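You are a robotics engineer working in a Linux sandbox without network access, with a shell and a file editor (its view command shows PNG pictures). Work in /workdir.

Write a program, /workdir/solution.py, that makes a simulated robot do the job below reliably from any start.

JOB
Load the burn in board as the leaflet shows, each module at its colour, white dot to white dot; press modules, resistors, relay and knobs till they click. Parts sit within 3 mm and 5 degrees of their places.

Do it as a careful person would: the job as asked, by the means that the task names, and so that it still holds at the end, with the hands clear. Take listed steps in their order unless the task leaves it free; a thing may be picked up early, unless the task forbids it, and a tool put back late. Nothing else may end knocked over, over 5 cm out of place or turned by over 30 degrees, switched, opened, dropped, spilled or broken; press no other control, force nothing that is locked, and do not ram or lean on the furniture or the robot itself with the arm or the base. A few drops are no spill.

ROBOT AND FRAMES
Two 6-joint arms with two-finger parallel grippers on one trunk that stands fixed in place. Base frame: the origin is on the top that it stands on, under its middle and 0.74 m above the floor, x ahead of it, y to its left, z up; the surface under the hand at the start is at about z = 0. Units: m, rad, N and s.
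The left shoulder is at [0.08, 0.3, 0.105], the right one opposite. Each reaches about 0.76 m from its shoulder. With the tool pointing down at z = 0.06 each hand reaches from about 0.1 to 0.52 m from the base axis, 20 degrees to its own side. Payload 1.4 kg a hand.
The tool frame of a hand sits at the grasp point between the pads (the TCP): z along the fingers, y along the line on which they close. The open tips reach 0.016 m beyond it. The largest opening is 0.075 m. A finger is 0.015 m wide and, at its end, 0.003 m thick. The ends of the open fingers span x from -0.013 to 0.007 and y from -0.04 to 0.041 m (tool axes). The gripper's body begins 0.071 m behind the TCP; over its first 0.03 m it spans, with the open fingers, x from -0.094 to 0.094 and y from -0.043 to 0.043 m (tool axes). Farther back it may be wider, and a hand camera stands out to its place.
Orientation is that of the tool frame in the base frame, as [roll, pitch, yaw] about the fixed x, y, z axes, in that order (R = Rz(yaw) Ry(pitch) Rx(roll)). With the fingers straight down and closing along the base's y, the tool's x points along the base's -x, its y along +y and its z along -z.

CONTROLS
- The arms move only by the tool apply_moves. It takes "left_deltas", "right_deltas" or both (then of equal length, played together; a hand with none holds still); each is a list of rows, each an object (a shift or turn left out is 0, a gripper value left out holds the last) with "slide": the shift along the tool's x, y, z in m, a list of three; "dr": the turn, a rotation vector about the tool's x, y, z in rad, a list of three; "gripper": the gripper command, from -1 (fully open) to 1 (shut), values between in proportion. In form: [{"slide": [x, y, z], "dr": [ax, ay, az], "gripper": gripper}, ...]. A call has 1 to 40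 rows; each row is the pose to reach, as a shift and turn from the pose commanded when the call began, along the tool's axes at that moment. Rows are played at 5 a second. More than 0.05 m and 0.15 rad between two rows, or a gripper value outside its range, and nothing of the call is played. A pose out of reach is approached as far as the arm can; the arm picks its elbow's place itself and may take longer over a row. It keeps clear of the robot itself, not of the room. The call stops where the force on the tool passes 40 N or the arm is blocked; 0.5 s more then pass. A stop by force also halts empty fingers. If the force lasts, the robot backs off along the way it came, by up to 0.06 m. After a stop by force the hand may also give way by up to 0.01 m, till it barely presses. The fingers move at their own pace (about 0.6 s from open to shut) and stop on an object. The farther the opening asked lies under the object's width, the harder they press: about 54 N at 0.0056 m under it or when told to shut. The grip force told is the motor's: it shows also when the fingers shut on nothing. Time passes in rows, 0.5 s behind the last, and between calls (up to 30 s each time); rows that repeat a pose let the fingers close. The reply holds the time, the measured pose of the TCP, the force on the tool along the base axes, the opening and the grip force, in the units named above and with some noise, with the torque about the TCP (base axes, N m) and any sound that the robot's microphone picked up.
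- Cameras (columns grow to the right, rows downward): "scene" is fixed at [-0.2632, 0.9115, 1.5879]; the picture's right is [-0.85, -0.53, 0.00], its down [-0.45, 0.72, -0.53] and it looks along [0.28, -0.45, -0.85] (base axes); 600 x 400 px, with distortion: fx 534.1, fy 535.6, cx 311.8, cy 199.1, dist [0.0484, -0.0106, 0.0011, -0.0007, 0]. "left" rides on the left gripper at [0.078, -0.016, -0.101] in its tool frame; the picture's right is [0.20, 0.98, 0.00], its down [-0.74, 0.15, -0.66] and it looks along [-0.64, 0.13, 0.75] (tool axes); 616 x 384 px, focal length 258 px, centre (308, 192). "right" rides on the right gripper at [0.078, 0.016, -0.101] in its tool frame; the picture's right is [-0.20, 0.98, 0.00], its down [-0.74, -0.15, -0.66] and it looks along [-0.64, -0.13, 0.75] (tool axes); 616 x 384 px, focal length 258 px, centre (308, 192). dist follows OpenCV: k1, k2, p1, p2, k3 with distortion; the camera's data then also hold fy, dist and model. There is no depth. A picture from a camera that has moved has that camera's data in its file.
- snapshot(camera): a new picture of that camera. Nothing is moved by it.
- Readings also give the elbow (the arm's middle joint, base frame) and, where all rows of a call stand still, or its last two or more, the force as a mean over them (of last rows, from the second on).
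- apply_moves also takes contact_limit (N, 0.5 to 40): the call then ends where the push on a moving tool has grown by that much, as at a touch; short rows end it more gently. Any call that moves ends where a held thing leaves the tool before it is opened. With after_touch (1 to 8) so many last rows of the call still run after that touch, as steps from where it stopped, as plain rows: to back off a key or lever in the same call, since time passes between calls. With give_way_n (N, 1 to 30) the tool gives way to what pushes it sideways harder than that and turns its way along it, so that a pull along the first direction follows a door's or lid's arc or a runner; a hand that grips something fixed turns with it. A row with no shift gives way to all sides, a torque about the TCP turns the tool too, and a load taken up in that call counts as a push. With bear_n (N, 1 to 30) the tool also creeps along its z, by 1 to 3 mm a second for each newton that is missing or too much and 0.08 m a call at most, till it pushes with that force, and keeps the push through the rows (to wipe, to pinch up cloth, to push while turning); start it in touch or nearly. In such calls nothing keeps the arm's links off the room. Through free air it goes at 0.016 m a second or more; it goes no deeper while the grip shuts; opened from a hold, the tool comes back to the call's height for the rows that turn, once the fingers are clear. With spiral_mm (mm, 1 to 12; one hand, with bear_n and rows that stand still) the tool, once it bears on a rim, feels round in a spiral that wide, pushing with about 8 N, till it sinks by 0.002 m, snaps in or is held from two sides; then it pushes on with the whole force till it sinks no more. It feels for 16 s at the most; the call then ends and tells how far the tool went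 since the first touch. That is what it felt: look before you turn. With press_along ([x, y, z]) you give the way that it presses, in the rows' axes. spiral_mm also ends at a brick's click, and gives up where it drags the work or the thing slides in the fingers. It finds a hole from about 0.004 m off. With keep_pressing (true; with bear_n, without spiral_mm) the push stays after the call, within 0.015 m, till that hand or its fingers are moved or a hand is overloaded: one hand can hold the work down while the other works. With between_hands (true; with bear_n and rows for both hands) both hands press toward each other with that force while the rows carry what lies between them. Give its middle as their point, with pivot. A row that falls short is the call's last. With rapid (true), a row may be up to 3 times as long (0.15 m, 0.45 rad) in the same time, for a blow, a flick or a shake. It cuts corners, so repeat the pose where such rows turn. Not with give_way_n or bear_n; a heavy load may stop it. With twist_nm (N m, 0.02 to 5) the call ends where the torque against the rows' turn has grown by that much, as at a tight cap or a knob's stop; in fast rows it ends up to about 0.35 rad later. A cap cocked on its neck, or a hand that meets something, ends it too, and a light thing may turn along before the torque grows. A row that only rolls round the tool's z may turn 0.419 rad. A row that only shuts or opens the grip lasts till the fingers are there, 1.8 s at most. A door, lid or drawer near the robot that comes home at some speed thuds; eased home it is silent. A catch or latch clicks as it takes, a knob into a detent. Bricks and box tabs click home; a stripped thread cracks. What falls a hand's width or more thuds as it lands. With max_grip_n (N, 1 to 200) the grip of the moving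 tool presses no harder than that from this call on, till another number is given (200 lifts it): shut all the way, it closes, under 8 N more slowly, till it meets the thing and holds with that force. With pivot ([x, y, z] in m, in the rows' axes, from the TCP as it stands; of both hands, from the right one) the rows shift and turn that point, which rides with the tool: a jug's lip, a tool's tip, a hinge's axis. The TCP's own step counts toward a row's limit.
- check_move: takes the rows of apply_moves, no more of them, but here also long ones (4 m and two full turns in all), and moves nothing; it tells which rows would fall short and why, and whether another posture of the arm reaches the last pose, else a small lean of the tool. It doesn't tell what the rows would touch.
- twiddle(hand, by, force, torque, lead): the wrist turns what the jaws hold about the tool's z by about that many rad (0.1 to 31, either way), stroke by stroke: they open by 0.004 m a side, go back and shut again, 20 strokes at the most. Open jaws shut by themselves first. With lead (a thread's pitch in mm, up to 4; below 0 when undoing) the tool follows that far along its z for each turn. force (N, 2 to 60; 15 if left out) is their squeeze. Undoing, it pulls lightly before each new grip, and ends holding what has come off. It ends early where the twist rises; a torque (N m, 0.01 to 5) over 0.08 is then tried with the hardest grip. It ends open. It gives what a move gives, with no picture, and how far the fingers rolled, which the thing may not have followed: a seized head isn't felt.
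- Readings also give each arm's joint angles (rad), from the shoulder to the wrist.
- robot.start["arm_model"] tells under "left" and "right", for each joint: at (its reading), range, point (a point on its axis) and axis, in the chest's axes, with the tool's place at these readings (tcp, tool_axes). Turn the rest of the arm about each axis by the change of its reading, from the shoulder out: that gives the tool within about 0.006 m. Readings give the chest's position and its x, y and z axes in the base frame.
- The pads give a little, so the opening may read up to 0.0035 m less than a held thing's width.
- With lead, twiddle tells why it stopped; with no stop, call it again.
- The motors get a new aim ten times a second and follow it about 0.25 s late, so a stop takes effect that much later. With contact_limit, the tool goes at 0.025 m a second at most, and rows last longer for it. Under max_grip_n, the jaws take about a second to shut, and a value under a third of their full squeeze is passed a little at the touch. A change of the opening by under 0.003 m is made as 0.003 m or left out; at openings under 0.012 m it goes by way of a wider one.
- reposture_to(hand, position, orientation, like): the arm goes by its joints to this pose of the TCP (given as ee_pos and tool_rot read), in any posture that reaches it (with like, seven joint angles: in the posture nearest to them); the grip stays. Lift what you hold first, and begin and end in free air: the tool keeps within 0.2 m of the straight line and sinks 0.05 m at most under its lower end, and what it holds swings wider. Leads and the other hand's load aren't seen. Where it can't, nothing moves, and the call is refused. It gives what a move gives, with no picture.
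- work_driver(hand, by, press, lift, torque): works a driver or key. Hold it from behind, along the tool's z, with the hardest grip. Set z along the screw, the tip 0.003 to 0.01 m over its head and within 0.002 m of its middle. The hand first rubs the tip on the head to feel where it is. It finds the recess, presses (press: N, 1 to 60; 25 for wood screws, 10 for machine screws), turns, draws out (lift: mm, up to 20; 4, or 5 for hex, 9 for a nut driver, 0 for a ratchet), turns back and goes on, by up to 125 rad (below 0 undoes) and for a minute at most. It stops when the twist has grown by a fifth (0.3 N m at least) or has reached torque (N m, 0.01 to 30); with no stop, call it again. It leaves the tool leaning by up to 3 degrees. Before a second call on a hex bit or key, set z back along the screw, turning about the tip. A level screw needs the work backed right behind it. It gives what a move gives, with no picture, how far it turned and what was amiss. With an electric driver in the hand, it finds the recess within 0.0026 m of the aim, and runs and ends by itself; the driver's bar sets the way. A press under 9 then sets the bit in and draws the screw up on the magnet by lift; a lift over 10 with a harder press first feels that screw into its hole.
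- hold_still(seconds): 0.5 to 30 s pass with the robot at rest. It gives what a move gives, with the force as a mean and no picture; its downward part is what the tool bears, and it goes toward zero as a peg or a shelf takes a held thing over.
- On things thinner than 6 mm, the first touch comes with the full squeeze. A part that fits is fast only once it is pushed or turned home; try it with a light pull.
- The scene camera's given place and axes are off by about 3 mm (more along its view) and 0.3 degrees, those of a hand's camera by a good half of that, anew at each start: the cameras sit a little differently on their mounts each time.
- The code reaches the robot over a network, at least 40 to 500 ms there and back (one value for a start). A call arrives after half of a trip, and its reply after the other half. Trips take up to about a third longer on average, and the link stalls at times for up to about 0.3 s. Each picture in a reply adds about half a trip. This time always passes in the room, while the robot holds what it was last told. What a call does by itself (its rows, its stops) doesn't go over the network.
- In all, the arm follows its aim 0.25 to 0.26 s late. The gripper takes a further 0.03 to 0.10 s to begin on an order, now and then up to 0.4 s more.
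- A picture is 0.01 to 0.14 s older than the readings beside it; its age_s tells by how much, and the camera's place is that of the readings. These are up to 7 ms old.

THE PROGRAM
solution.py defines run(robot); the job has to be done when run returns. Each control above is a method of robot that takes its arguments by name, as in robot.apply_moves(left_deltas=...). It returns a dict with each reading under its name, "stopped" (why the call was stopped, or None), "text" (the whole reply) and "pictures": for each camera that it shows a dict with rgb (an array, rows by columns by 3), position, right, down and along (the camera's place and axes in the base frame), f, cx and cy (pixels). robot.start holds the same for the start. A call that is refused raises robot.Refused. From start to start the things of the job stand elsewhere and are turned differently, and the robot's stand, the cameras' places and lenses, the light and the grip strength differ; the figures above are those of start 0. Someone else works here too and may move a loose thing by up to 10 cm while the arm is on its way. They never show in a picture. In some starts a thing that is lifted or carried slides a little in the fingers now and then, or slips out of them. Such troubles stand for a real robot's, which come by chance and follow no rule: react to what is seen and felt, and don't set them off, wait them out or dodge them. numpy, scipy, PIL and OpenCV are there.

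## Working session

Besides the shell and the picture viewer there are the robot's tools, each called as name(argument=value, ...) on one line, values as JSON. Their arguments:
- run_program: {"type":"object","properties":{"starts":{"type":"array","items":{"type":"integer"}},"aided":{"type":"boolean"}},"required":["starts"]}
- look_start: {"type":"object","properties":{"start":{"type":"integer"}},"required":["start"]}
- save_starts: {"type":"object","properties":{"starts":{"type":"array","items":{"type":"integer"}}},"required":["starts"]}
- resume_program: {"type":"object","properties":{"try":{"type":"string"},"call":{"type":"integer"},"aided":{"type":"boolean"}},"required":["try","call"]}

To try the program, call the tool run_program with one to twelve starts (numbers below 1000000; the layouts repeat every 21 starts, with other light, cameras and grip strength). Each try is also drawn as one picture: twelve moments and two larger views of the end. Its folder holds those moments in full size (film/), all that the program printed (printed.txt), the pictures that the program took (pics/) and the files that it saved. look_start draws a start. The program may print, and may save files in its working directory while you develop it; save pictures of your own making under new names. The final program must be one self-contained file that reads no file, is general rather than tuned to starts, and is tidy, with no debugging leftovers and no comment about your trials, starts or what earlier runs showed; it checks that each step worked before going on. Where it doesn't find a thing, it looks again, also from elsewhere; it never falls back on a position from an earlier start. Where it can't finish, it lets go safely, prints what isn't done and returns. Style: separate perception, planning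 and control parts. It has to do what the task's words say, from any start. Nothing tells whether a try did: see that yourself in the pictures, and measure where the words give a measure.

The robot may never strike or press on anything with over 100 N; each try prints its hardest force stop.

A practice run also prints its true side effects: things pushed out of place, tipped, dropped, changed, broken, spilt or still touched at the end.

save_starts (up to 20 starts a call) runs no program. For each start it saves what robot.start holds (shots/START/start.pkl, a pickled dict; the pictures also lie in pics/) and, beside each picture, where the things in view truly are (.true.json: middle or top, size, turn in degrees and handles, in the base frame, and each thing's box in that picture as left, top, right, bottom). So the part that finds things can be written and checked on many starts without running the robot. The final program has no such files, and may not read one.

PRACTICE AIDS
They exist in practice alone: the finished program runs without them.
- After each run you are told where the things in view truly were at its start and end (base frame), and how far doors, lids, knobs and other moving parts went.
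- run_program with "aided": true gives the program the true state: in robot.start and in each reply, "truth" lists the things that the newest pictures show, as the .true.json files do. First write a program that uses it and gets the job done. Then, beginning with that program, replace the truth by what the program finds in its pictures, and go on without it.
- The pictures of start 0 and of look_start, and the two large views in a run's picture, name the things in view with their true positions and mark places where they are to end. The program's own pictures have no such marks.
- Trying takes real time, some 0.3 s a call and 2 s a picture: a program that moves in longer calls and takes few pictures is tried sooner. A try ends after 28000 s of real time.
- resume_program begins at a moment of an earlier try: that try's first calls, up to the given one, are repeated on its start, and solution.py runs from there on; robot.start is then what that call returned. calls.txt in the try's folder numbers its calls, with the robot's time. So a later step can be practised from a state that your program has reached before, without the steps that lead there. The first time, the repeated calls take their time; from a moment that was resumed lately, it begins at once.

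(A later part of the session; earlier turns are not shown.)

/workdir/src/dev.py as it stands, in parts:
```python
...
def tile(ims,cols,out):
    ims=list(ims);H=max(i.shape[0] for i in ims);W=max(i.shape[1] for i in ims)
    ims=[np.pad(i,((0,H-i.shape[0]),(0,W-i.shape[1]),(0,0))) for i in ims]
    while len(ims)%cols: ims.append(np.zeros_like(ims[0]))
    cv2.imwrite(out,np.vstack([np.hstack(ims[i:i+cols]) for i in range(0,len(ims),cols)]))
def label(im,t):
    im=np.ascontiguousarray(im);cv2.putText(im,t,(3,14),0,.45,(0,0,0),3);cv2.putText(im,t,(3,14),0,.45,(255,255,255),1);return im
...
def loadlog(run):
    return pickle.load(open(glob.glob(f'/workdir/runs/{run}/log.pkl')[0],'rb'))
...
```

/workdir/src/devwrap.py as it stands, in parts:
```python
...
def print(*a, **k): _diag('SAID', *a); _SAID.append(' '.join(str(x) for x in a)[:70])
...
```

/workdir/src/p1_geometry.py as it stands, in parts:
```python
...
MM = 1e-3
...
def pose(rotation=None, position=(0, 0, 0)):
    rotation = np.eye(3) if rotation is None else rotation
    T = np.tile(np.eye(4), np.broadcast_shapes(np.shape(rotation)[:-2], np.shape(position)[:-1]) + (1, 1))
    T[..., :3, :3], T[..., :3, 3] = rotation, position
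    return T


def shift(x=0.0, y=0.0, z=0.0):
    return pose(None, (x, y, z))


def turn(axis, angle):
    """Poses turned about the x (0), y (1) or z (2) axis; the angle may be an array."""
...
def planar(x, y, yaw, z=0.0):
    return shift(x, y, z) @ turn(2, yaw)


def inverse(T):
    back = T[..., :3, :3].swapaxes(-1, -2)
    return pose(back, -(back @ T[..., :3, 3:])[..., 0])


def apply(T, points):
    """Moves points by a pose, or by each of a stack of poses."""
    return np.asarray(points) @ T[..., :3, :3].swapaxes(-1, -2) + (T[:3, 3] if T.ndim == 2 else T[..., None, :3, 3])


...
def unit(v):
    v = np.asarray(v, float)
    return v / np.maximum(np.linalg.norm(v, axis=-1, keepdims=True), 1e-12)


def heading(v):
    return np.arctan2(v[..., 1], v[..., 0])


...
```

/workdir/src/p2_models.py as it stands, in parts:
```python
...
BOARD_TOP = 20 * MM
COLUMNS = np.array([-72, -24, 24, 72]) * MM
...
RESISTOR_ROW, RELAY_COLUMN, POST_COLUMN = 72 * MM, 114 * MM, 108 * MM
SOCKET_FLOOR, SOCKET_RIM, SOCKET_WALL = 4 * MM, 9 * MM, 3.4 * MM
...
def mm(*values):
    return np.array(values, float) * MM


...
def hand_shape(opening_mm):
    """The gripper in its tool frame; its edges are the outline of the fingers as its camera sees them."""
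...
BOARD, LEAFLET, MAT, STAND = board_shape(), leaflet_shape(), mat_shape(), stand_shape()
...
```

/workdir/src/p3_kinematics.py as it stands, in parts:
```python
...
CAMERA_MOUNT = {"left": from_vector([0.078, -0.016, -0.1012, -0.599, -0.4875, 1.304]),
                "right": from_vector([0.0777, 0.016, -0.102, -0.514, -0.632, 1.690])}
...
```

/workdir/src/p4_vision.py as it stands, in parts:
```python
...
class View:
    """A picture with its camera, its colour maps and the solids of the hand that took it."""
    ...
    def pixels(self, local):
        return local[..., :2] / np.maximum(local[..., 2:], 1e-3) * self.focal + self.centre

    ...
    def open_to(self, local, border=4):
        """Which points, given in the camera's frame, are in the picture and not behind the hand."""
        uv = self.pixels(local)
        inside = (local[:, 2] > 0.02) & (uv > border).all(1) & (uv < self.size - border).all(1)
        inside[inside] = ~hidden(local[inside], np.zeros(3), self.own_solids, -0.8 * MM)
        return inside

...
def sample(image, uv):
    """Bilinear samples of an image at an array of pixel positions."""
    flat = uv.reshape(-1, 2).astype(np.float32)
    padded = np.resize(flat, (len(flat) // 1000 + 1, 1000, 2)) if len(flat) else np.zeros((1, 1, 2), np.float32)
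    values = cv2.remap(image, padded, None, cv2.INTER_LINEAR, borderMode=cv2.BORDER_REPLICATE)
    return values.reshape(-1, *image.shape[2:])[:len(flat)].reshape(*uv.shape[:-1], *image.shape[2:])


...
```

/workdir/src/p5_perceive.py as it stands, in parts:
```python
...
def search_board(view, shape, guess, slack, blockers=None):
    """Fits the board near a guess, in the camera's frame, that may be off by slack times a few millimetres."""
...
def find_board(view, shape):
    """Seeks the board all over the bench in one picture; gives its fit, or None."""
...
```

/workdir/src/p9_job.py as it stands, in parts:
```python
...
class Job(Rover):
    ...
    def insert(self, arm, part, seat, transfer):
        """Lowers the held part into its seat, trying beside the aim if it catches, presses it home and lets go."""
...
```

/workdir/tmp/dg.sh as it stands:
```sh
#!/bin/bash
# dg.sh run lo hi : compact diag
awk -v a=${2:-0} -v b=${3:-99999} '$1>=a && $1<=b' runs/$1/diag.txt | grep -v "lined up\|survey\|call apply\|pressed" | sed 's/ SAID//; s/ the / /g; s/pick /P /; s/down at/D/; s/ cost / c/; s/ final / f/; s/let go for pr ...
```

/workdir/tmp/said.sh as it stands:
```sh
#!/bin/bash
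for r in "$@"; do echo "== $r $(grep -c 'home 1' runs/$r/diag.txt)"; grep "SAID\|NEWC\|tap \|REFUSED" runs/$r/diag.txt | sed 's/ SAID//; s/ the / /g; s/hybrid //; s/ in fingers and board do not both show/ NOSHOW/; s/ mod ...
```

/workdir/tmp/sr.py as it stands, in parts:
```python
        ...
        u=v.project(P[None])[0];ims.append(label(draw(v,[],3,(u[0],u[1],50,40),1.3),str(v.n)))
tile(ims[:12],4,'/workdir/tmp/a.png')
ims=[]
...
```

run_program(starts=[59,60,61,63,64,65])

```text
start 59: the program ran to its end; ended at 1599 s after 840 calls; force stops 0; side effects: none; picture: runs/022_start59/film.png
truly, at the start (base frame, m): heat sink middle [0.34, -0.198, 0.011], turned -8.0 degrees; heat sink middle [0.264, -0.295, 0.011], turned -1.0 degrees; red hybrid module middle [0.423, 0.367, 0.009], turned 22.0 degrees; blue hybrid module middle [0.285, 0.167, 0.015], turned -90.0 degrees; blue hybrid module middle [0.411, 0.225, 0.015], turned 90.0 degrees; red hybrid module middle [0.411, 0.167, 0.015], turned -90.0 degrees; blue hybrid module middle [0.482, 0.144, 0.015], turned -148.0 degrees; red hybrid module middle [0.498, 0.21, 0.015], turned 7.0 degrees; blue hybrid module middle [0.264, 0.237, 0.015], turned -1.0 degrees; red hybrid module middle [0.348, 0.167, 0.015], turned -90.0 degrees; load resistor middle [0.63, 0.272, 0.006], turned -3.0 degrees; load resistor middle [0.593, 0.216, 0.006], turned -155.0 degrees; load resistor middle [0.152, 0.029, 0.006], turned 150.0 degrees; load resistor middle [0.176, 0.382, 0.006], turned -170.0 degrees; push knob middle [0.449, -0.387, 0.009], turned 108.0 degrees; push knob middle [0.172, -0.02, 0.009], turned 173.0 degrees
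truly, at the end (base frame, m): heat sink middle [0.361, -0.03, 0.052], turned 90.0 degrees; heat sink middle [0.294, -0.03, 0.052], turned 90.0 degrees; red hybrid module middle [0.294, 0.042, 0.033], turned -90.0 degrees; blue hybrid module middle [0.362, -0.054, 0.033], turned -90.0 degrees; blue hybrid module middle [0.294, -0.006, 0.033], turned -90.0 degrees; red hybrid module middle [0.294, -0.102, 0.033], turned -91.0 degrees; blue hybrid module middle [0.294, -0.054, 0.033], turned -89.0 degrees; red hybrid module middle [0.362, -0.006, 0.033], turned -90.0 degrees; blue hybrid module middle [0.362, 0.042, 0.033], turned -90.0 degrees; red hybrid module middle [0.362, -0.102, 0.033], turned -89.0 degrees; load resistor middle [0.418, -0.006, 0.038], turned 89.0 degrees; load resistor middle [0.418, -0.054, 0.038], turned -90.0 degrees; load resistor middle [0.418, -0.102, 0.038], turned -90.0 degrees; load resistor middle [0.418, 0.042, 0.038], turned 91.0 degrees; push knob middle [0.362, -0.138, 0.056], turned 80.0 degrees; push knob middle [0.362, 0.078, 0.056], turned -81.0 degrees
calls 840 pics 131 sim 1599 cpu 176 {'moves': 29, 'tries': 20, 'taps': 2, 'searches': 1} said 5 ['resistor 2: no clear way for the right arm', 'resistor 4: the left arm fell short: row 2 (row 2: the arm would meet ', 'resistor 4: the left arm fell short: row 1 (row 1: the arm would meet '] ['knob 3: the knob is not where it was']

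start 60: the program ran to its end; ended at 1696 s after 1011 calls; force stops 0; side effects: none; picture: runs/022_start60/film.png
truly, at the start (base frame, m): heat sink middle [0.356, -0.225, 0.011], turned -1.0 degrees; heat sink middle [0.189, -0.447, 0.011], turned -179.0 degrees; red hybrid module middle [0.392, 0.282, 0.015], turned 52.0 degrees; blue hybrid module middle [0.208, 0.006, 0.009], turned -106.0 degrees; blue hybrid module middle [0.411, 0.225, 0.015], turned 90.0 degrees; red hybrid module middle [0.411, 0.167, 0.015], turned -90.0 degrees; blue hybrid module middle [0.469, 0.134, 0.013], turned 177.0 degrees; red hybrid module middle [0.661, 0.235, 0.009], turned -123.0 degrees; blue hybrid module middle [0.2, 0.151, 0.009], turned 175.0 degrees; red hybrid module middle [0.348, 0.167, 0.015], turned -90.0 degrees; load resistor middle [0.38, 0.369, 0.006], turned 86.0 degrees; load resistor middle [0.496, 0.074, 0.006], turned -68.0 degrees; load resistor middle [0.598, 0.281, 0.006], turned -132.0 degrees; load resistor middle [0.345, 0.221, 0.012], turned 135.0 degrees; push knob middle [0.481, -0.337, 0.009], turned 13.0 degrees; push knob middle [0.324, -0.374, 0.009], turned -45.0 degrees
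truly, at the end (base frame, m): heat sink middle [0.362, -0.031, 0.052], turned 90.0 degrees; heat sink middle [0.295, -0.031, 0.052], turned -90.0 degrees; red hybrid module middle [0.294, 0.042, 0.033], turned -90.0 degrees; blue hybrid module middle [0.294, -0.054, 0.033], turned -90.0 degrees; blue hybrid module middle [0.362, 0.042, 0.033], turned -90.0 degrees; red hybrid module middle [0.362, -0.102, 0.033], turned -90.0 degrees; blue hybrid module middle [0.362, -0.054, 0.033], turned -90.0 degrees; red hybrid module middle [0.362, -0.006, 0.033], turned -90.0 degrees; blue hybrid module middle [0.294, -0.006, 0.033], turned -90.0 degrees; red hybrid module middle [0.294, -0.102, 0.033], turned -89.0 degrees; load resistor middle [0.418, 0.042, 0.038], turned -90.0 degrees; load resistor middle [0.418, -0.102, 0.038], turned 90.0 degrees; load resistor middle [0.418, -0.006, 0.038], turned -90.0 degrees; load resistor middle [0.418, -0.054, 0.038], turned 90.0 degrees; push knob middle [0.294, 0.078, 0.056], turned -90.0 degrees; push knob middle [0.294, -0.138, 0.056], turned -4.0 degrees
calls 1011 pics 138 sim 1696 cpu 156 {'moves': 32, 'tries': 36, 'taps': 0, 'searches': 0} said 5 ['relay 1: the right arm fell short: row 27 (row 27: the arm would meet ', 'blue module 2: the blue module has slid too far in the fingers', 'blue module 3: the part has slipped from the left hand'] ['heat sink 2: the heat sink does not go in']

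start 61: the program ran to its end; ended at 1725 s after 806 calls; force stops 0; side effects: none; picture: runs/022_start61/film.png
truly, at the start (base frame, m): heat sink middle [0.379, -0.259, 0.011], turned -6.0 degrees; heat sink middle [0.176, -0.375, 0.011], turned 73.0 degrees; red hybrid module middle [0.348, 0.225, 0.015], turned -90.0 degrees; blue hybrid module middle [0.188, 0.032, 0.009], turned -169.0 degrees; blue hybrid module middle [0.411, 0.225, 0.015], turned 90.0 degrees; red hybrid module middle [0.427, 0.175, 0.015], turned 64.0 degrees; blue hybrid module middle [0.494, 0.105, 0.009], turned 146.0 degrees; red hybrid module middle [0.474, 0.225, 0.015], turned 90.0 degrees; blue hybrid module middle [0.25, 0.227, 0.014], turned 144.0 degrees; red hybrid module middle [0.348, 0.167, 0.015], turned -90.0 degrees; load resistor middle [0.419, 0.369, 0.006], turned 110.0 degrees; load resistor middle [0.417, 0.272, 0.012], turned 89.0 degrees; load resistor middle [0.503, 0.386, 0.006], turned 94.0 degrees; load resistor middle [0.497, -0.009, 0.006], turned 10.0 degrees; push knob middle [0.269, -0.363, 0.009], turned 109.0 degrees; push knob middle [0.346, -0.452, 0.009], turned 117.0 degrees
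truly, at the end (base frame, m): heat sink middle [0.362, -0.031, 0.052], turned 90.0 degrees; heat sink middle [0.295, -0.03, 0.052], turned -90.0 degrees; red hybrid module middle [0.294, 0.042, 0.033], turned -90.0 degrees; blue hybrid module middle [0.294, -0.054, 0.033], turned -90.0 degrees; blue hybrid module middle [0.294, -0.006, 0.033], turned -90.0 degrees; red hybrid module middle [0.362, -0.102, 0.033], turned -90.0 degrees; blue hybrid module middle [0.362, -0.054, 0.033], turned -89.0 degrees; red hybrid module middle [0.362, -0.006, 0.033], turned -90.0 degrees; blue hybrid module middle [0.362, 0.042, 0.033], turned -90.0 degrees; red hybrid module middle [0.294, -0.102, 0.033], turned -90.0 degrees; load resistor middle [0.418, -0.006, 0.038], turned 90.0 degrees; load resistor middle [0.418, -0.054, 0.038], turned 90.0 degrees; load resistor middle [0.418, 0.042, 0.038], turned -90.0 degrees; load resistor middle [0.418, -0.102, 0.038], turned 90.0 degrees; push knob middle [0.362, -0.138, 0.056], turned 164.0 degrees; push knob middle [0.294, -0.138, 0.056], turned 159.0 degrees
calls 806 pics 121 sim 1725 cpu 144 {'moves': 34, 'tries': 21, 'taps': 0, 'searches': 2} said 2 ['resistor 4: the part has slipped from the right hand', 'knob 3: the part has slipped from the right hand'] []

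start 63: the program ran to its end; ended at 1478 s after 772 calls; force stops 0; side effects: none; picture: runs/022_start63/film.png
truly, at the start (base frame, m): heat sink middle [0.271, -0.348, 0.011], turned -157.0 degrees; heat sink middle [0.442, -0.337, 0.011], turned -89.0 degrees; red hybrid module middle [0.348, 0.325, 0.015], turned -90.0 degrees; blue hybrid module middle [0.184, 0.153, 0.009], turned 128.0 degrees; blue hybrid module middle [0.411, 0.325, 0.015], turned 90.0 degrees; red hybrid module middle [0.411, 0.267, 0.015], turned -90.0 degrees; blue hybrid module middle [0.49, 0.243, 0.015], turned 8.0 degrees; red hybrid module middle [0.474, 0.325, 0.015], turned 90.0 degrees; blue hybrid module middle [0.208, 0.387, 0.009], turned -56.0 degrees; red hybrid module middle [0.3, 0.299, 0.015], turned 176.0 degrees; load resistor middle [0.561, 0.415, 0.006], turned -4.0 degrees; load resistor middle [0.361, 0.424, 0.009], turned 107.0 degrees; load resistor middle [0.212, 0.458, 0.006], turned 32.0 degrees; load resistor middle [0.382, 0.228, 0.01], turned -159.0 degrees; push knob middle [0.324, -0.217, 0.009], turned 124.0 degrees; push knob middle [0.338, -0.122, 0.009], turned 104.0 degrees
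truly, at the end (base frame, m): heat sink middle [0.294, 0.069, 0.052], turned -90.0 degrees; heat sink middle [0.362, 0.07, 0.052], turned 90.0 degrees; red hybrid module middle [0.294, 0.142, 0.033], turned -90.0 degrees; blue hybrid module middle [0.294, 0.046, 0.033], turned -90.0 degrees; blue hybrid module middle [0.294, 0.094, 0.033], turned -90.0 degrees; red hybrid module middle [0.294, -0.002, 0.033], turned -90.0 degrees; blue hybrid module middle [0.362, 0.046, 0.033], turned -89.0 degrees; red hybrid module middle [0.362, 0.094, 0.033], turned -90.0 degrees; blue hybrid module middle [0.362, 0.142, 0.033], turned -90.0 degrees; red hybrid module middle [0.362, -0.002, 0.033], turned -90.0 degrees; load resistor middle [0.418, 0.046, 0.038], turned 90.0 degrees; load resistor middle [0.418, 0.094, 0.038], turned 90.0 degrees; load resistor middle [0.418, 0.142, 0.038], turned -90.0 degrees; load resistor middle [0.418, -0.002, 0.038], turned 90.0 degrees; push knob middle [0.294, -0.038, 0.056], turned 150.0 degrees; push knob middle [0.294, 0.178, 0.056], turned -60.0 degrees
calls 772 pics 112 sim 1478 cpu 159 {'moves': 29, 'tries': 22, 'taps': 0, 'searches': 0} said 3 ['resistor 4: the left arm cannot reach there', 'heat sink 1: no clear way for the right arm', 'heat sink 1: no clear way for the right arm'] []

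start 64: the program ran to its end; ended at 1583 s after 800 calls; force stops 0; side effects: none; picture: runs/022_start64/film.png
truly, at the start (base frame, m): heat sink middle [0.357, -0.451, 0.011], turned -170.0 degrees; heat sink middle [0.373, -0.277, 0.011], turned -6.0 degrees; red hybrid module middle [0.34, 0.264, 0.015], turned -50.0 degrees; blue hybrid module middle [0.217, 0.175, 0.009], turned -144.0 degrees; blue hybrid module middle [0.423, 0.32, 0.015], turned 118.0 degrees; red hybrid module middle [0.447, 0.204, 0.015], turned -69.0 degrees; blue hybrid module middle [0.494, 0.119, 0.009], turned -147.0 degrees; red hybrid module middle [0.482, 0.255, 0.015], turned 90.0 degrees; blue hybrid module middle [0.282, 0.271, 0.015], turned 17.0 degrees; red hybrid module middle [0.356, 0.198, 0.015], turned -90.0 degrees; load resistor middle [0.18, 0.029, 0.006], turned -60.0 degrees; load resistor middle [0.549, 0.263, 0.006], turned 58.0 degrees; load resistor middle [0.22, 0.103, 0.006], turned 97.0 degrees; load resistor middle [0.482, 0.384, 0.006], turned -146.0 degrees; push knob middle [0.609, -0.289, 0.009], turned 159.0 degrees; push knob middle [0.493, -0.082, 0.009], turned -173.0 degrees
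truly, at the end (base frame, m): heat sink middle [0.295, -0.029, 0.052], turned -90.0 degrees; heat sink middle [0.362, -0.031, 0.052], turned 90.0 degrees; red hybrid module middle [0.294, 0.042, 0.033], turned -90.0 degrees; blue hybrid module middle [0.362, -0.054, 0.033], turned -89.0 degrees; blue hybrid module middle [0.362, 0.042, 0.033], turned -90.0 degrees; red hybrid module middle [0.362, -0.102, 0.033], turned -90.0 degrees; blue hybrid module middle [0.294, -0.054, 0.033], turned -91.0 degrees; red hybrid module middle [0.362, -0.006, 0.033], turned -90.0 degrees; blue hybrid module middle [0.294, -0.006, 0.033], turned -90.0 degrees; red hybrid module middle [0.294, -0.102, 0.033], turned -90.0 degrees; load resistor middle [0.418, -0.102, 0.038], turned -90.0 degrees; load resistor middle [0.418, -0.006, 0.038], turned -90.0 degrees; load resistor middle [0.418, -0.054, 0.038], turned 90.0 degrees; load resistor middle [0.418, 0.042, 0.038], turned 90.0 degrees; push knob middle [0.362, -0.138, 0.056], turned 127.0 degrees; push knob middle [0.362, 0.078, 0.056], turned -129.0 degrees
calls 800 pics 123 sim 1583 cpu 186 {'moves': 32, 'tries': 20, 'taps': 1, 'searches': 0} said 2 ['resistor 1: no clear way for the left arm', 'blue module 3: the blue module has slid too far in the fingers'] []

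start 65: the program ran to its end; ended at 1864 s after 864 calls; force stops 0; side effects: none; picture: runs/022_start65/film.png
truly, at the start (base frame, m): heat sink middle [0.238, -0.203, 0.011], turned 177.0 degrees; heat sink middle [0.275, -0.317, 0.011], turned 179.0 degrees; red hybrid module middle [0.348, 0.225, 0.015], turned -90.0 degrees; blue hybrid module middle [0.244, 0.169, 0.013], turned 129.0 degrees; blue hybrid module middle [0.403, 0.217, 0.015], turned 108.0 degrees; red hybrid module middle [0.431, 0.155, 0.015], turned 69.0 degrees; blue hybrid module middle [0.47, 0.086, 0.009], turned -48.0 degrees; red hybrid module middle [0.52, 0.231, 0.012], turned -76.0 degrees; blue hybrid module middle [0.239, 0.234, 0.012], turned -100.0 degrees; red hybrid module middle [0.343, 0.132, 0.013], turned -154.0 degrees; load resistor middle [0.474, 0.355, 0.006], turned 180.0 degrees; load resistor middle [0.283, 0.366, 0.006], turned -6.0 degrees; load resistor middle [0.459, 0.217, 0.012], turned 71.0 degrees; load resistor middle [0.407, 0.359, 0.006], turned 177.0 degrees; push knob middle [0.316, -0.444, 0.009], turned 134.0 degrees; push knob middle [0.533, -0.324, 0.009], turned 53.0 degrees
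truly, at the end (base frame, m): heat sink middle [0.362, -0.031, 0.052], turned -90.0 degrees; heat sink middle [0.294, -0.029, 0.052], turned -90.0 degrees; red hybrid module middle [0.362, -0.006, 0.033], turned -90.0 degrees; blue hybrid module middle [0.362, -0.054, 0.033], turned -89.0 degrees; blue hybrid module middle [0.294, -0.006, 0.033], turned -90.0 degrees; red hybrid module middle [0.362, -0.102, 0.033], turned -91.0 degrees; blue hybrid module middle [0.294, -0.054, 0.033], turned -90.0 degrees; red hybrid module middle [0.294, 0.042, 0.033], turned -90.0 degrees; blue hybrid module middle [0.362, 0.042, 0.033], turned -90.0 degrees; red hybrid module middle [0.294, -0.102, 0.033], turned -90.0 degrees; load resistor middle [0.418, -0.054, 0.038], turned -90.0 degrees; load resistor middle [0.418, 0.042, 0.038], turned -90.0 degrees; load resistor middle [0.418, -0.102, 0.038], turned 90.0 degrees; load resistor middle [0.418, -0.006, 0.038], turned 90.0 degrees; push knob middle [0.294, -0.138, 0.056], turned -158.0 degrees; push knob middle [0.362, -0.138, 0.056], turned 25.0 degrees
calls 864 pics 131 sim 1863 cpu 208 {'moves': 28, 'tries': 24, 'taps': 5, 'searches': 0} said 2 ['blue module 4: the blue module has slid too far in the fingers', 'knob 3: the knob is not where it was'] []
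```

```bash
cd /workdir; tmp/said.sh $(ls runs | grep ^022); python - <<'E'
import cv2,glob,numpy as np
ims=[]
for d in sorted(glob.glob('runs/022_*')):
    im=cv2.imread(sorted(glob.glob(d+'/film/*.png'))[-1]);print(d,im.shape)
E
ls runs/022_start59 runs/022_start59/pics | head -20
```

```text
== 022_start59 19
133 R 2: no clear way for right arm|185   tap True|244   tap True|257 R 4: left arm fell short: row 2 (row 2: arm would meet robot's body; sh|262 R 4: left arm fell short: row 1 (row 1: arm would meet robot's body; sh|615   NEWCOMER knob [ 0.393 -0.193  0.008] 1.67 l0.91+0.8|710 knob 2: knob GONE|742 knob 3: knob GONE
== 022_start60 19
262 relay 1: right arm fell short: row 27 (row 27: arm would meet robot's b|385 blueM 2: blueM has slid too far in fingers|493 blueM 3: part has slipped from left hand|527 blueM 4: blueM has slid too far in fingers|854 heat sink 2: heat sink does not go in
== 022_start61 19
228 R 4: part has slipped from right hand|730 knob 3: part has slipped from right hand
== 022_start63 19
199 R 4: left arm cannot reach there|525 heat sink 1: no clear way for right arm|525 heat sink 1: no clear way for right arm
== 022_start64 19
69 R 1: no clear way for left arm|430   tap True|513 blueM 3: blueM has slid too far in fingers
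== 022_start65 19
219   tap True|285   tap True|422   tap True|468   tap True|504   tap True|554 blueM 4: blueM has slid too far in fingers|814 knob 3: knob GONE
runs/022_start59 (400, 640, 3)
runs/022_start60 (400, 640, 3)
runs/022_start61 (400, 640, 3)
runs/022_start63 (400, 640, 3)
runs/022_start64 (400, 640, 3)
runs/022_start65 (400, 640, 3)
runs/022_start59:
calls.txt
diag.txt
film
film.png
log.pkl
pics
printed.txt
solution.py

runs/022_start59/pics:
000_left.json
000_left.png
000_right.json
000_right.png
000_scene.json
000_scene.png
007_left.json
007_left.png
010_left.json
```

```bash
cd /workdir; cat > tmp/ends.py <<'E'
"ends.py NNN : board crops of the last film frame of each try"
import cv2,glob,sys,numpy as np
ims=[]
for d in sorted(sum([glob.glob('/workdir/runs/%s_*'%a) for a in sys.argv[1:]],[])):
    im=cv2.imread(sorted(glob.glob(d+'/film/*.png'))[-1]);b,g,r=cv2.split(im.astype(int))
    m=((g>r+22)&(g>b+12)).astype(np.uint8);m=cv2.morphologyEx(m,cv2.MORPH_CLOSE,np.ones((15,15)))
    n,l,st,c=cv2.connectedComponentsWithStats(m)
    red=((r>g+60)&(r>b+60));sc=[0]+[min(st[k,4],4000)*(red[st[k,1]:st[k,1]+st[k,3],st[k,0]:st[k,0]+st[k,2]].sum()>20)/(1+np.hypot(*(c[k]-(340,190)))/100) for k in range(1,n)]
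    k=int(np.argmax(sc));x,y=int(st[k,0]+st[k,2]/2),int(st[k,1]+st[k,3]/2)
    p=np.pad(im,((100,100),(100,100),(0,0)))[y+25:y+175,x+10:x+190];p=cv2.resize(p,None,fx=2.2,fy=2.2,interpolation=cv2.INTER_CUBIC)
    cv2.putText(p,d.split('/')[-1],(3,14),0,.5,(0,255,255),1);ims.append(p)
while len(ims)%3: ims.append(ims[0]*0)
cv2.imwrite('/workdir/tmp/a.png',np.vstack([np.hstack(ims[i:i+3]) for i in range(0,len(ims),3)]))
E
python tmp/ends.py 022
```

```text
(no output)
```

View /workdir/tmp/a.png

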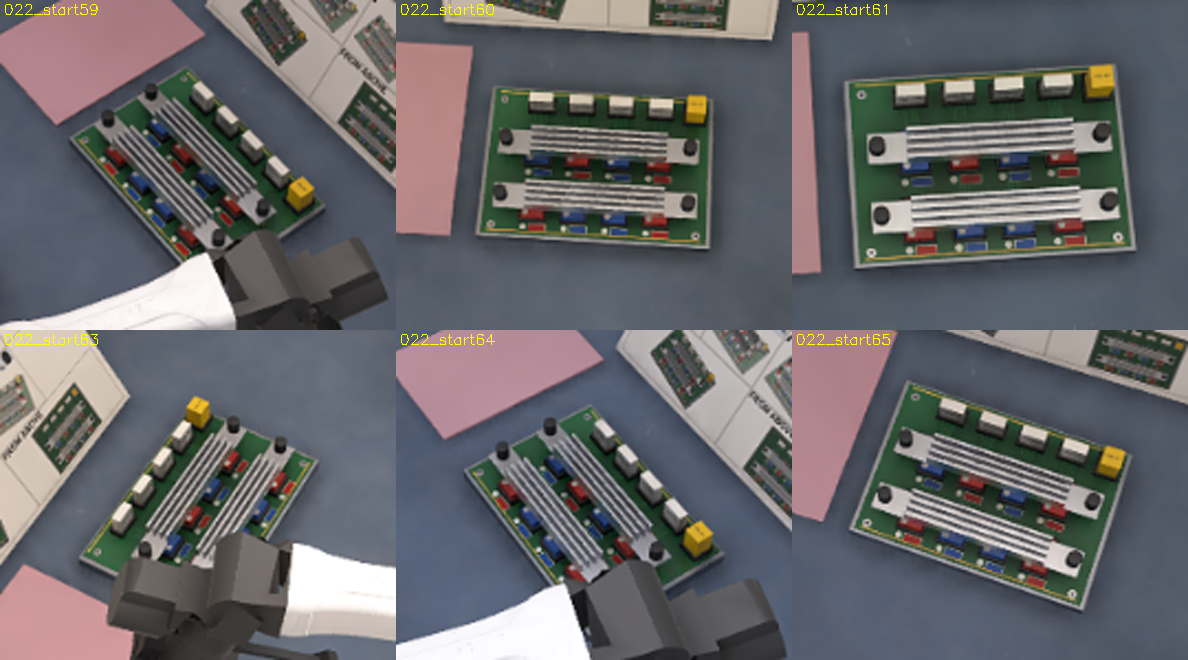

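```bash
cd /workdir; awk '$1>=655 && $1<=900' runs/022_start60/diag.txt | cut -c1-130 | head -30; echo; tmp/dg.sh 022_start63 505 560; tmp/dg.sh 022_start63 180 215;  tmp/dg.sh 022_start59 115 150; tmp/dg.sh 022_start59 244 290; tmp/dg.sh 022_start64 55 85
```

```text
658   lined up held moved 0.1mm 0.7deg, board off 1.1mm h0.75+0.7 B0.74/470
671   lined up held moved 0.1mm 0.2deg, board off 1.0mm h0.72+0.7 B0.74/460
683   lined up held moved 0.0mm 0.5deg, board off 0.9mm h0.73+0.7 B0.73/460
695   lined up held moved 0.2mm 0.6deg, board off 1.0mm h0.72+0.6 B0.72/455
708   lined up held moved 0.1mm 0.5deg, board off 1.1mm h0.71+0.7 B0.72/455
728   lined up held moved 0.1mm 0.6deg, board off 1.0mm h0.71+0.7 B0.72/447 h0.71+0.7 B0.73/457
738   lined up held moved 0.0mm 0.1deg, board off 0.4mm h0.71+0.7 B0.72/456
755   lined up held moved 0.1mm 0.4deg, board off 1.2mm h0.72+0.7 B0.74/462 h0.72+0.6 B0.72/456
775   lined up held moved 0.5mm 1.3deg, board off 0.7mm h0.71+0.6 B0.72/452 h0.72+0.7 B0.72/459
796   lined up held moved 0.7mm 1.5deg, board off 1.0mm h0.73+0.6 B0.71/443 h0.74+0.6 B0.72/453
813   lined up held moved 0.6mm 0.9deg, board off 0.8mm h0.76+0.7 B0.72/429 h0.74+0.6 B0.71/430
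833   lined up held moved 0.7mm 0.7deg, board off 0.8mm h0.75+0.7 B0.73/420 h0.74+0.6 B0.71/420
849   lined up held moved 0.3mm 0.9deg, board off 0.8mm h0.75+0.7 B0.72/427 h0.75+0.6 B0.71/434
854 SAID heat sink 2: the heat sink does not go in
860   down at 0.155 -0.010 h0.80+0.6
870  pick heat sink left at 0.155 -0.011 0.014 tilt 15>15 w30 cost 1.6 final 1 l0.83+0.8
883   lined up held moved 1.5mm 0.8deg, board off 3.3mm h0.80+0.7 B0.78/491 h0.81+0.8 B0.77/474
890 heat sink 2: clicked 0 home 1 B0.78/536 s0.91+0.9

513 redM 4 OK|523 P heat sink right 425 -350 010 t15>15 w30 c1.9 f1|525 heat sink 1: no clear way for right arm|525 D 505 -265|525 heat sink 1: no clear way for right arm|530 D 505 -265|540 P heat sink right 502 -267 010 t20>20 w30 c2.6 f1
197 R 3 OK|199 P R left 392 216 006 t0>0 w28 c7.4 f0|199 R 4: left arm cannot reach there|210 P R left 392 215 008 t35>35 w28 c4.1 f0|215 D 360 265
115 R 1 OK|127 P R left 629 258 004 t40>40 w28 c5.6 f0|132 D 155 -120|133 R 2: no clear way for right arm|144 P R right 156 -124 006 t45>35 w28 c3.7 f0|149 D 285 -400
244 tap True|244 R 3: clicked 0 home 1|254 P R left 150 022 006 t40>40 w28 c3.7 f0|257 D 170 135|257 R 4: left arm fell short: row 2 (row 2: arm would meet robot's bod|262 D 155 065|262 R 4: left arm fell short: row 1 (row 1: arm would meet robot's bod|269 D 155 065|279 P R left 157 066 005 t45>35 w28 c4.1 f0|284 D 155 065
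62 P R left 501 364 006 t10>10 w28 c5.4 f0|67 D 155 -090|69 R 1: no clear way for left arm|79 P R right 155 -088 007 t30>50 w28 c3.8 f0|84 D 220 -020
```

```bash
cd /workdir; grep -l "pop" runs/01[6-9]*/diag.txt runs/02*/diag.txt; head -c 700 tmp/rp.py; echo; cat runs/022_start59/pics/010_left.json | tr -d ' \n' | cut -c1-500; echo; sed -n 1,45p src/p4_vision.py; sed -n 1,30p src/p1_geometry.py
```

```text
runs/016_start12/diag.txt
runs/016_start13/diag.txt
runs/017_start44/diag.txt
runs/017_start47/diag.txt
runs/020_start55/diag.txt
runs/020_start57/diag.txt
runs/022_start65/diag.txt
"re-plan from a logged plan entry: rp.py RUN n"
import sys;sys.path.insert(0,'/workdir/src');sys.path.insert(0,'/workdir/tmp')
from dev import *
def job_at(L,P):
    arms={h:types.SimpleNamespace(hand=h,calibration=Calibration(h),angles=P['angles'][h],opening=WIDEST) for h in HANDS}
    for h in HANDS: arms[h].calibration.terms=P['terms'][h];arms[h].calibration.shunned=list(P['shunned'][h])
    sc=Scene(arms);sc.board,sc.leaflet,sc.mat,sc.bench=P['board'],P['leaflet'],P['mat'],P['bench'];sc.slack=0;sc.surveyed=True
    sc.parts=[Part(KN[k],T,m,v,s) for (k,T,m,s),v in zip(P['parts'],P['allvotes'])]
    j=Job.__new__(Job);j.arms=arms;j.scene=sc
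    return j
def plans(run):
    f=f'/workdir/tmp
{"position":[0.2636,0.0574,0.2752],"right":[0.3974,-0.9163,-0.0506],"down":[-0.9175,-0.3954,-0.045],"along":[0.0212,0.0644,-0.9977],"f":258.4,"cx":308.0,"cy":192.0,"age_s":0.088}


# ======================================================================================
# Perception
# ======================================================================================

class View:
    """A picture with its camera, its colour maps and the solids of the hand that took it."""

    def __init__(self, picture, gain=1.0, hand=None, hand_pose=None):
        View.rgb.fget.cache_clear()
        View.evidence.cache_clear()
        self.picture, self.gain = picture, np.float32(gain)
        self.focal = np.array([picture["f"], picture.get("fy", picture["f"])])
        self.centre = np.array([picture["cx"], picture["cy"]]) - 0.5
        self.size = np.array(picture["rgb"].shape[1::-1])
        self.camera = camera_pose(picture)
        self.free = np.pad(np.ones(self.size[::-1] - 2, np.uint8), 1)
        self.own_solids = []
        if hand is not None:
            self.own_solids = moved_planes(hand.planes, hand_pose)
            for corners in hand.hulls:
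                self.cover(apply(hand_pose, corners))

    @property
    @lru_cache(maxsize=2)
    def rgb(self):
        return cv2.GaussianBlur(self.picture["rgb"] * self.gain, (0, 0), 0.6)

    def pixels(self, local):
        return local[..., :2] / np.maximum(local[..., 2:], 1e-3) * self.focal + self.centre

    def project(self, points):
        return self.pixels(apply(inverse(self.camera), points))

    def open_to(self, local, border=4):
        """Which points, given in the camera's frame, are in the picture and not behind the hand."""
        uv = self.pixels(local)
        inside = (local[:, 2] > 0.02) & (uv > border).all(1) & (uv < self.size - border).all(1)
        inside[inside] = ~hidden(local[inside], np.zeros(3), self.own_solids, -0.8 * MM)
        return inside

    def sees(self, points, border=4):
        return self.open_to(apply(inverse(self.camera), np.atleast_2d(points)), border)

    @lru_cache(maxsize=24)
"""Loads the burn in board as its leaflet shows.

The order is the leaflet's: resistors, relay, back row of modules, front row, heat sinks, knobs.
The file has four parts: geometry and models, perception, planning, control.
"""
import contextlib
import copy
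import itertools
import re
from dataclasses import dataclass, field, replace
from functools import lru_cache

import cv2
import numpy as np
from scipy.optimize import least_squares
from scipy.spatial import ConvexHull
from scipy.spatial.transform import Rotation

MM = 1e-3
DEG = np.pi / 180
HANDS = ("left", "right")
SIDE = {"left": 1, "right": -1}
UP = np.array([0.0, 0.0, 1.0])


# ======================================================================================
# Geometry: rigid poses as 4 x 4 matrices
# ======================================================================================

def pose(rotation=None, position=(0, 0, 0)):
```

```bash
cd /workdir; for f in $(grep -l "pop" runs/01[6-9]*/diag.txt runs/02*/diag.txt); do echo == $f; grep -A1 "pop" $f | cut -c1-110 | head -4; done
cat > tmp/prints.py <<'E'
"prints.py NNN : rectified front faces of the seated resistors and top of the relay, from the saved pictures"
import sys,json;sys.path.insert(0,'/workdir/src')
from dev import *
rows=[]
for d in sorted(sum([glob.glob('/workdir/runs/%s_*'%a) for a in sys.argv[1:]],[])):
    files=sorted(glob.glob(d+'/pics/*_[lr]*.png'),key=lambda f:int(os.path.basename(f).split('_')[0]))
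    def load(f):
        p=json.load(open(f[:-3]+'json'));p['rgb']=cv2.imread(f)[...,::-1].copy();h='left' if 'left' in f else 'right'
        return View(p,1.0,hand_shape(45),inverse(CAMERA_MOUNT[h]))
    board=None
    for f in files[2:12]:
        v=load(f);fit=find_board(v,BOARD)
        if fit is not None: B=v.camera@fit.pose;board=planar(B[0,3],B[1,3],heading(B[:3,0]),BOARD_TOP);break
    faces=[shift(x,RESISTOR_ROW-6*MM,SOCKET_FLOOR+14*MM)@turn(0,np.pi/2) for x in COLUMNS]+[shift(RELAY_COLUMN,RESISTOR_ROW,SOCKET_FLOOR+32*MM)]
    back=[T@shift(z=-12*MM)@turn(1,np.pi) for T in faces[:4]]
    vs=[load(f) for f in files[int(len(files)*.5):]];fits={};crops=[]
    def det(v,T):
        L=inverse(v.camera)@T;p=L[:3,3];return (-L[:3,2]@unit(p))/np.linalg.norm(p)*v.open_to(apply(L,mm((0,0,0),(15,0,0),(-15,0,0))),25).all()
    for k,F in enumerate(faces):
        opts=sorted([(det(v,board@G),i,j) for i,v in enumerate(vs) for j,G in enumerate([F]+back[k:k+1])])[::-1][:8];best=(0,np.zeros((130,130,3),np.uint8))
        for _,i,j in opts:
            v=vs[i];G=([F]+back[k:k+1])[j]
            if i not in fits:
                fits[i]=search_board(v,BOARD,inverse(v.camera)@board,8)
            if fits[i].quality<.55: continue
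            L=fits[i].pose@G;s=(-L[:3,2]@unit(L[:3,3]))/np.linalg.norm(L[:3,3])
            a,b=np.meshgrid(np.linspace(-17,17,130)*MM,np.linspace(17,-17,130)*MM)
            im=sample(v.picture['rgb'],v.pixels(apply(L,np.stack([a,b,0*a],-1))))[...,::-1]
            s*=np.mean(im[35:75,25:105,1]>70)**3
            if s>best[0]: best=(s,im)
            if best[0]>.8*opts[0][0]: break
        im=best[1].astype(float);crops.append(np.clip(im*220/max(np.percentile(im,95),1),0,255).astype(np.uint8))
    rows.append(label(np.hstack(crops),d.split('/')[-1][9:]))
tile(rows,2,'/workdir/tmp/a.png')
E
time python tmp/prints.py 022
```

```text
== runs/016_start12/diag.txt
627    call apply_moves {'heard': 'pop'}
627   pressed 2 steps
--
723    call apply_moves {'heard': 'pop'}
== runs/016_start13/diag.txt
415    call apply_moves {'heard': 'pop'}
415   pressed 3 steps
--
457    call apply_moves {'heard': 'pop'}
== runs/017_start44/diag.txt
218    call apply_moves {'heard': 'pop'}
218   pressed 2 steps
== runs/017_start47/diag.txt
338    call apply_moves {'heard': 'pop'}
338   pressed 4 steps
== runs/020_start55/diag.txt
1307    call apply_moves {'heard': 'pop'}
1307  pick red module right at 0.351 -0.109 0.032 tilt 3>0 w40 cost 5.8 final 1 l0.64-0.4 l0.95-0.3 l0.44+0.1 
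== runs/020_start57/diag.txt
863    call apply_moves {'heard': 'pop'}
863   pressed 1 steps
== runs/022_start65/diag.txt
273    call apply_moves {'heard': 'pop'}
273   pressed 2 steps
real	3m10.076s
user	3m6.993s
sys	0m7.266s
```

View /workdir/tmp/a.png

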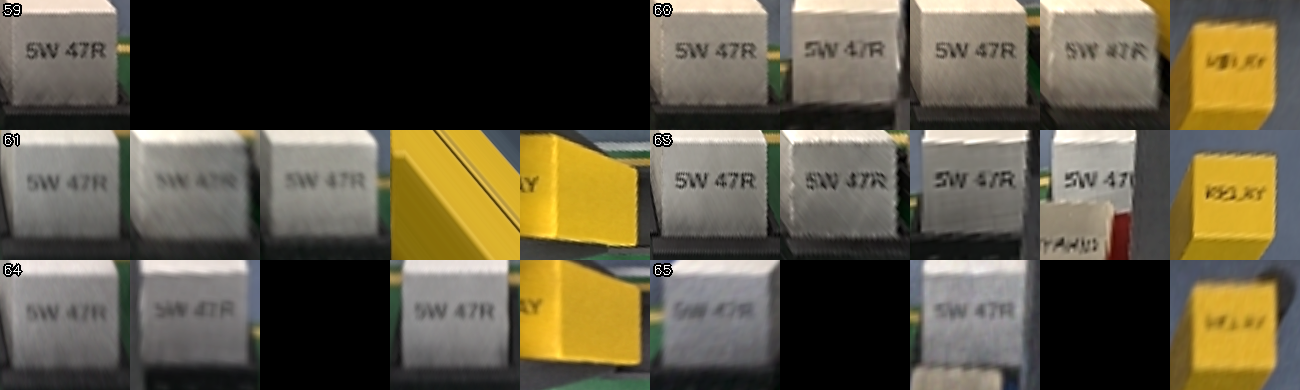

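```bash
cd /workdir; python - <<'E'
import sys;sys.path.insert(0,'/workdir/src')
from dev import *
for run,n0 in (('022_start65',273),('017_start44',218),('017_start47',338),('016_start13',415),('016_start12',627)):
    L=loadlog(run);print(run,[l.strip()[:45] for l in open(f'runs/{run}/diag.txt') if n0-30<int(l.split()[0])<n0+25 and ('pick' in l or 'home' in l)])
    S={e['n']:e for e in L['log'] if e['kind']=='send'}
    for e in L['log']:
        if e['kind']=='call' and n0-4<=e['n']<=n0+20 and (e['reply'].get('heard') or e['n']<=n0+2):
            s=S.get(e['n']);print('  ',e['n'],e['reply'].get('heard'),s and (s['by'],(s['tool'][:3,3]/MM).round(1).tolist(),np.round(s['force']).tolist()))
E
```

```text
022_start65 ['257  pick resistor right at 0.157 -0.097 0.01', '285 resistor 4: clicked 0 home 1', '296  pick relay right at 0.270 -0.375 0.011 t']
   269 None ('follow', [414.7, -94.8, 46.5], [-1.0, 1.0, 1.0])
   270 None ('ease_to', [414.4, -94.7, 44.8], [-1.0, -1.0, 6.0])
   271 None ('ease_to', [414.3, -94.8, 44.2], [1.0, 1.0, 14.0])
   272 snap ('ease_to', [414.2, -94.9, 42.9], [-1.0, 1.0, 19.0])
   273 pop ('ease_to', [414.3, -94.9, 43.9], [-3.0, -0.0, 4.0])
   274 None ('set_fingers', [414.2, -94.7, 43.8], [-1.0, 0.0, 1.0])
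   275 None ('follow', [413.8, -95.1, 73.7], [-0.0, -0.0, -3.0])
   283 snap ('ease_to', [413.6, -93.3, 64.4], [2.0, 1.0, 20.0])
017_start44 ['220 resistor 3: clicked 1 home 1', '230  pick resistor left at 0.447 0.222 0.011 ']
   214 None ('follow', [413.1, -48.1, 46.6], [1.0, 0.0, 2.0])
   215 None ('ease_to', [413.8, -48.3, 45.3], [0.0, 0.0, 6.0])
   216 None ('ease_to', [412.9, -49.2, 43.7], [2.0, 1.0, 16.0])
   217 snap ('ease_to', [412.9, -49.3, 42.4], [1.0, 2.0, 18.0])
   218 pop ('ease_to', [413.6, -48.5, 44.5], [1.0, 0.0, 4.0])
   219 snap ('set_fingers', [413.6, -46.6, 44.5], [2.0, 1.0, 4.0])
   220 None ('follow', [413.2, -46.6, 74.1], [-2.0, -1.0, -2.0])
017_start47 ['317  pick blue module left at 0.229 0.375 0.0', '350 blue module 1: clicked 0 home 1', '357  pick red module left at 0.466 0.278 0.01']
   334 None ('ease_to', [356.7, 92.1, 43.7], [1.0, -1.0, 14.0])
   335 None ('ease_to', [356.6, 92.5, 43.0], [0.0, -0.0, 20.0])
   336 None ('ease_to', [356.0, 93.0, 41.9], [1.0, -0.0, 25.0])
   337 snap ('ease_to', [354.8, 93.7, 38.8], [-1.0, 0.0, 28.0])
   338 pop ('ease_to', [355.8, 92.3, 44.2], [-2.0, 1.0, 5.0])
   339 None ('set_fingers', [356.0, 92.3, 44.7], [0.0, 1.0, 1.0])
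   340 None ('follow', [356.4, 92.3, 75.8], [0.0, 0.0, -3.0])
   348 snap ('ease_to', [355.9, 92.1, 54.2], [0.0, -0.0, 15.0])
016_start13 ['386 red module 1: clicked 1 home 1', '398  pick blue module right at 0.158 0.132 0.', '427 blue module 2: clicked 0 home 1', '436  pick red module left at 0.466 0.156 0.00']
   411 None ('ease_to', [351.4, -64.6, 44.3], [-1.0, -1.0, 6.0])
   412 None ('ease_to', [350.8, -64.1, 43.1], [0.0, -0.0, 13.0])
   413 None ('ease_to', [350.6, -63.7, 41.6], [-1.0, -2.0, 19.0])
   414 snap ('ease_to', [349.7, -64.3, 39.9], [2.0, -0.0, 23.0])
   415 pop ('ease_to', [351.3, -64.8, 43.4], [-0.0, -1.0, 4.0])
   416 None ('set_fingers', [351.2, -64.6, 43.4], [-0.0, -0.0, 1.0])
   417 None ('follow', [350.8, -64.4, 74.7], [0.0, 1.0, -2.0])
   425 snap ('ease_to', [352.8, -62.9, 53.1], [3.0, 2.0, 22.0])
016_start12 ['617  pick red module right at 0.210 -0.008 0.', '629 red module 2: clicked 1 home 1', '637  pick red module left at 0.343 0.232 0.01']
   623 None ('follow', [359.3, -141.9, 46.3], [-2.0, -1.0, 4.0])
   624 None ('ease_to', [359.1, -142.2, 46.0], [-2.0, -1.0, 7.0])
   625 None ('ease_to', [359.0, -142.6, 44.7], [-1.0, 0.0, 15.0])
   626 snap ('ease_to', [358.2, -143.3, 43.5], [1.0, -1.0, 21.0])
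   627 pop ('ease_to', [359.2, -141.9, 45.2], [-1.0, -1.0, 4.0])
   628 snap ('set_fingers', [357.2, -141.6, 45.4], [-1.0, -1.0, 2.0])
   629 None ('follow', [356.9, -141.6, 76.8], [-0.0, 0.0, -3.0])
```

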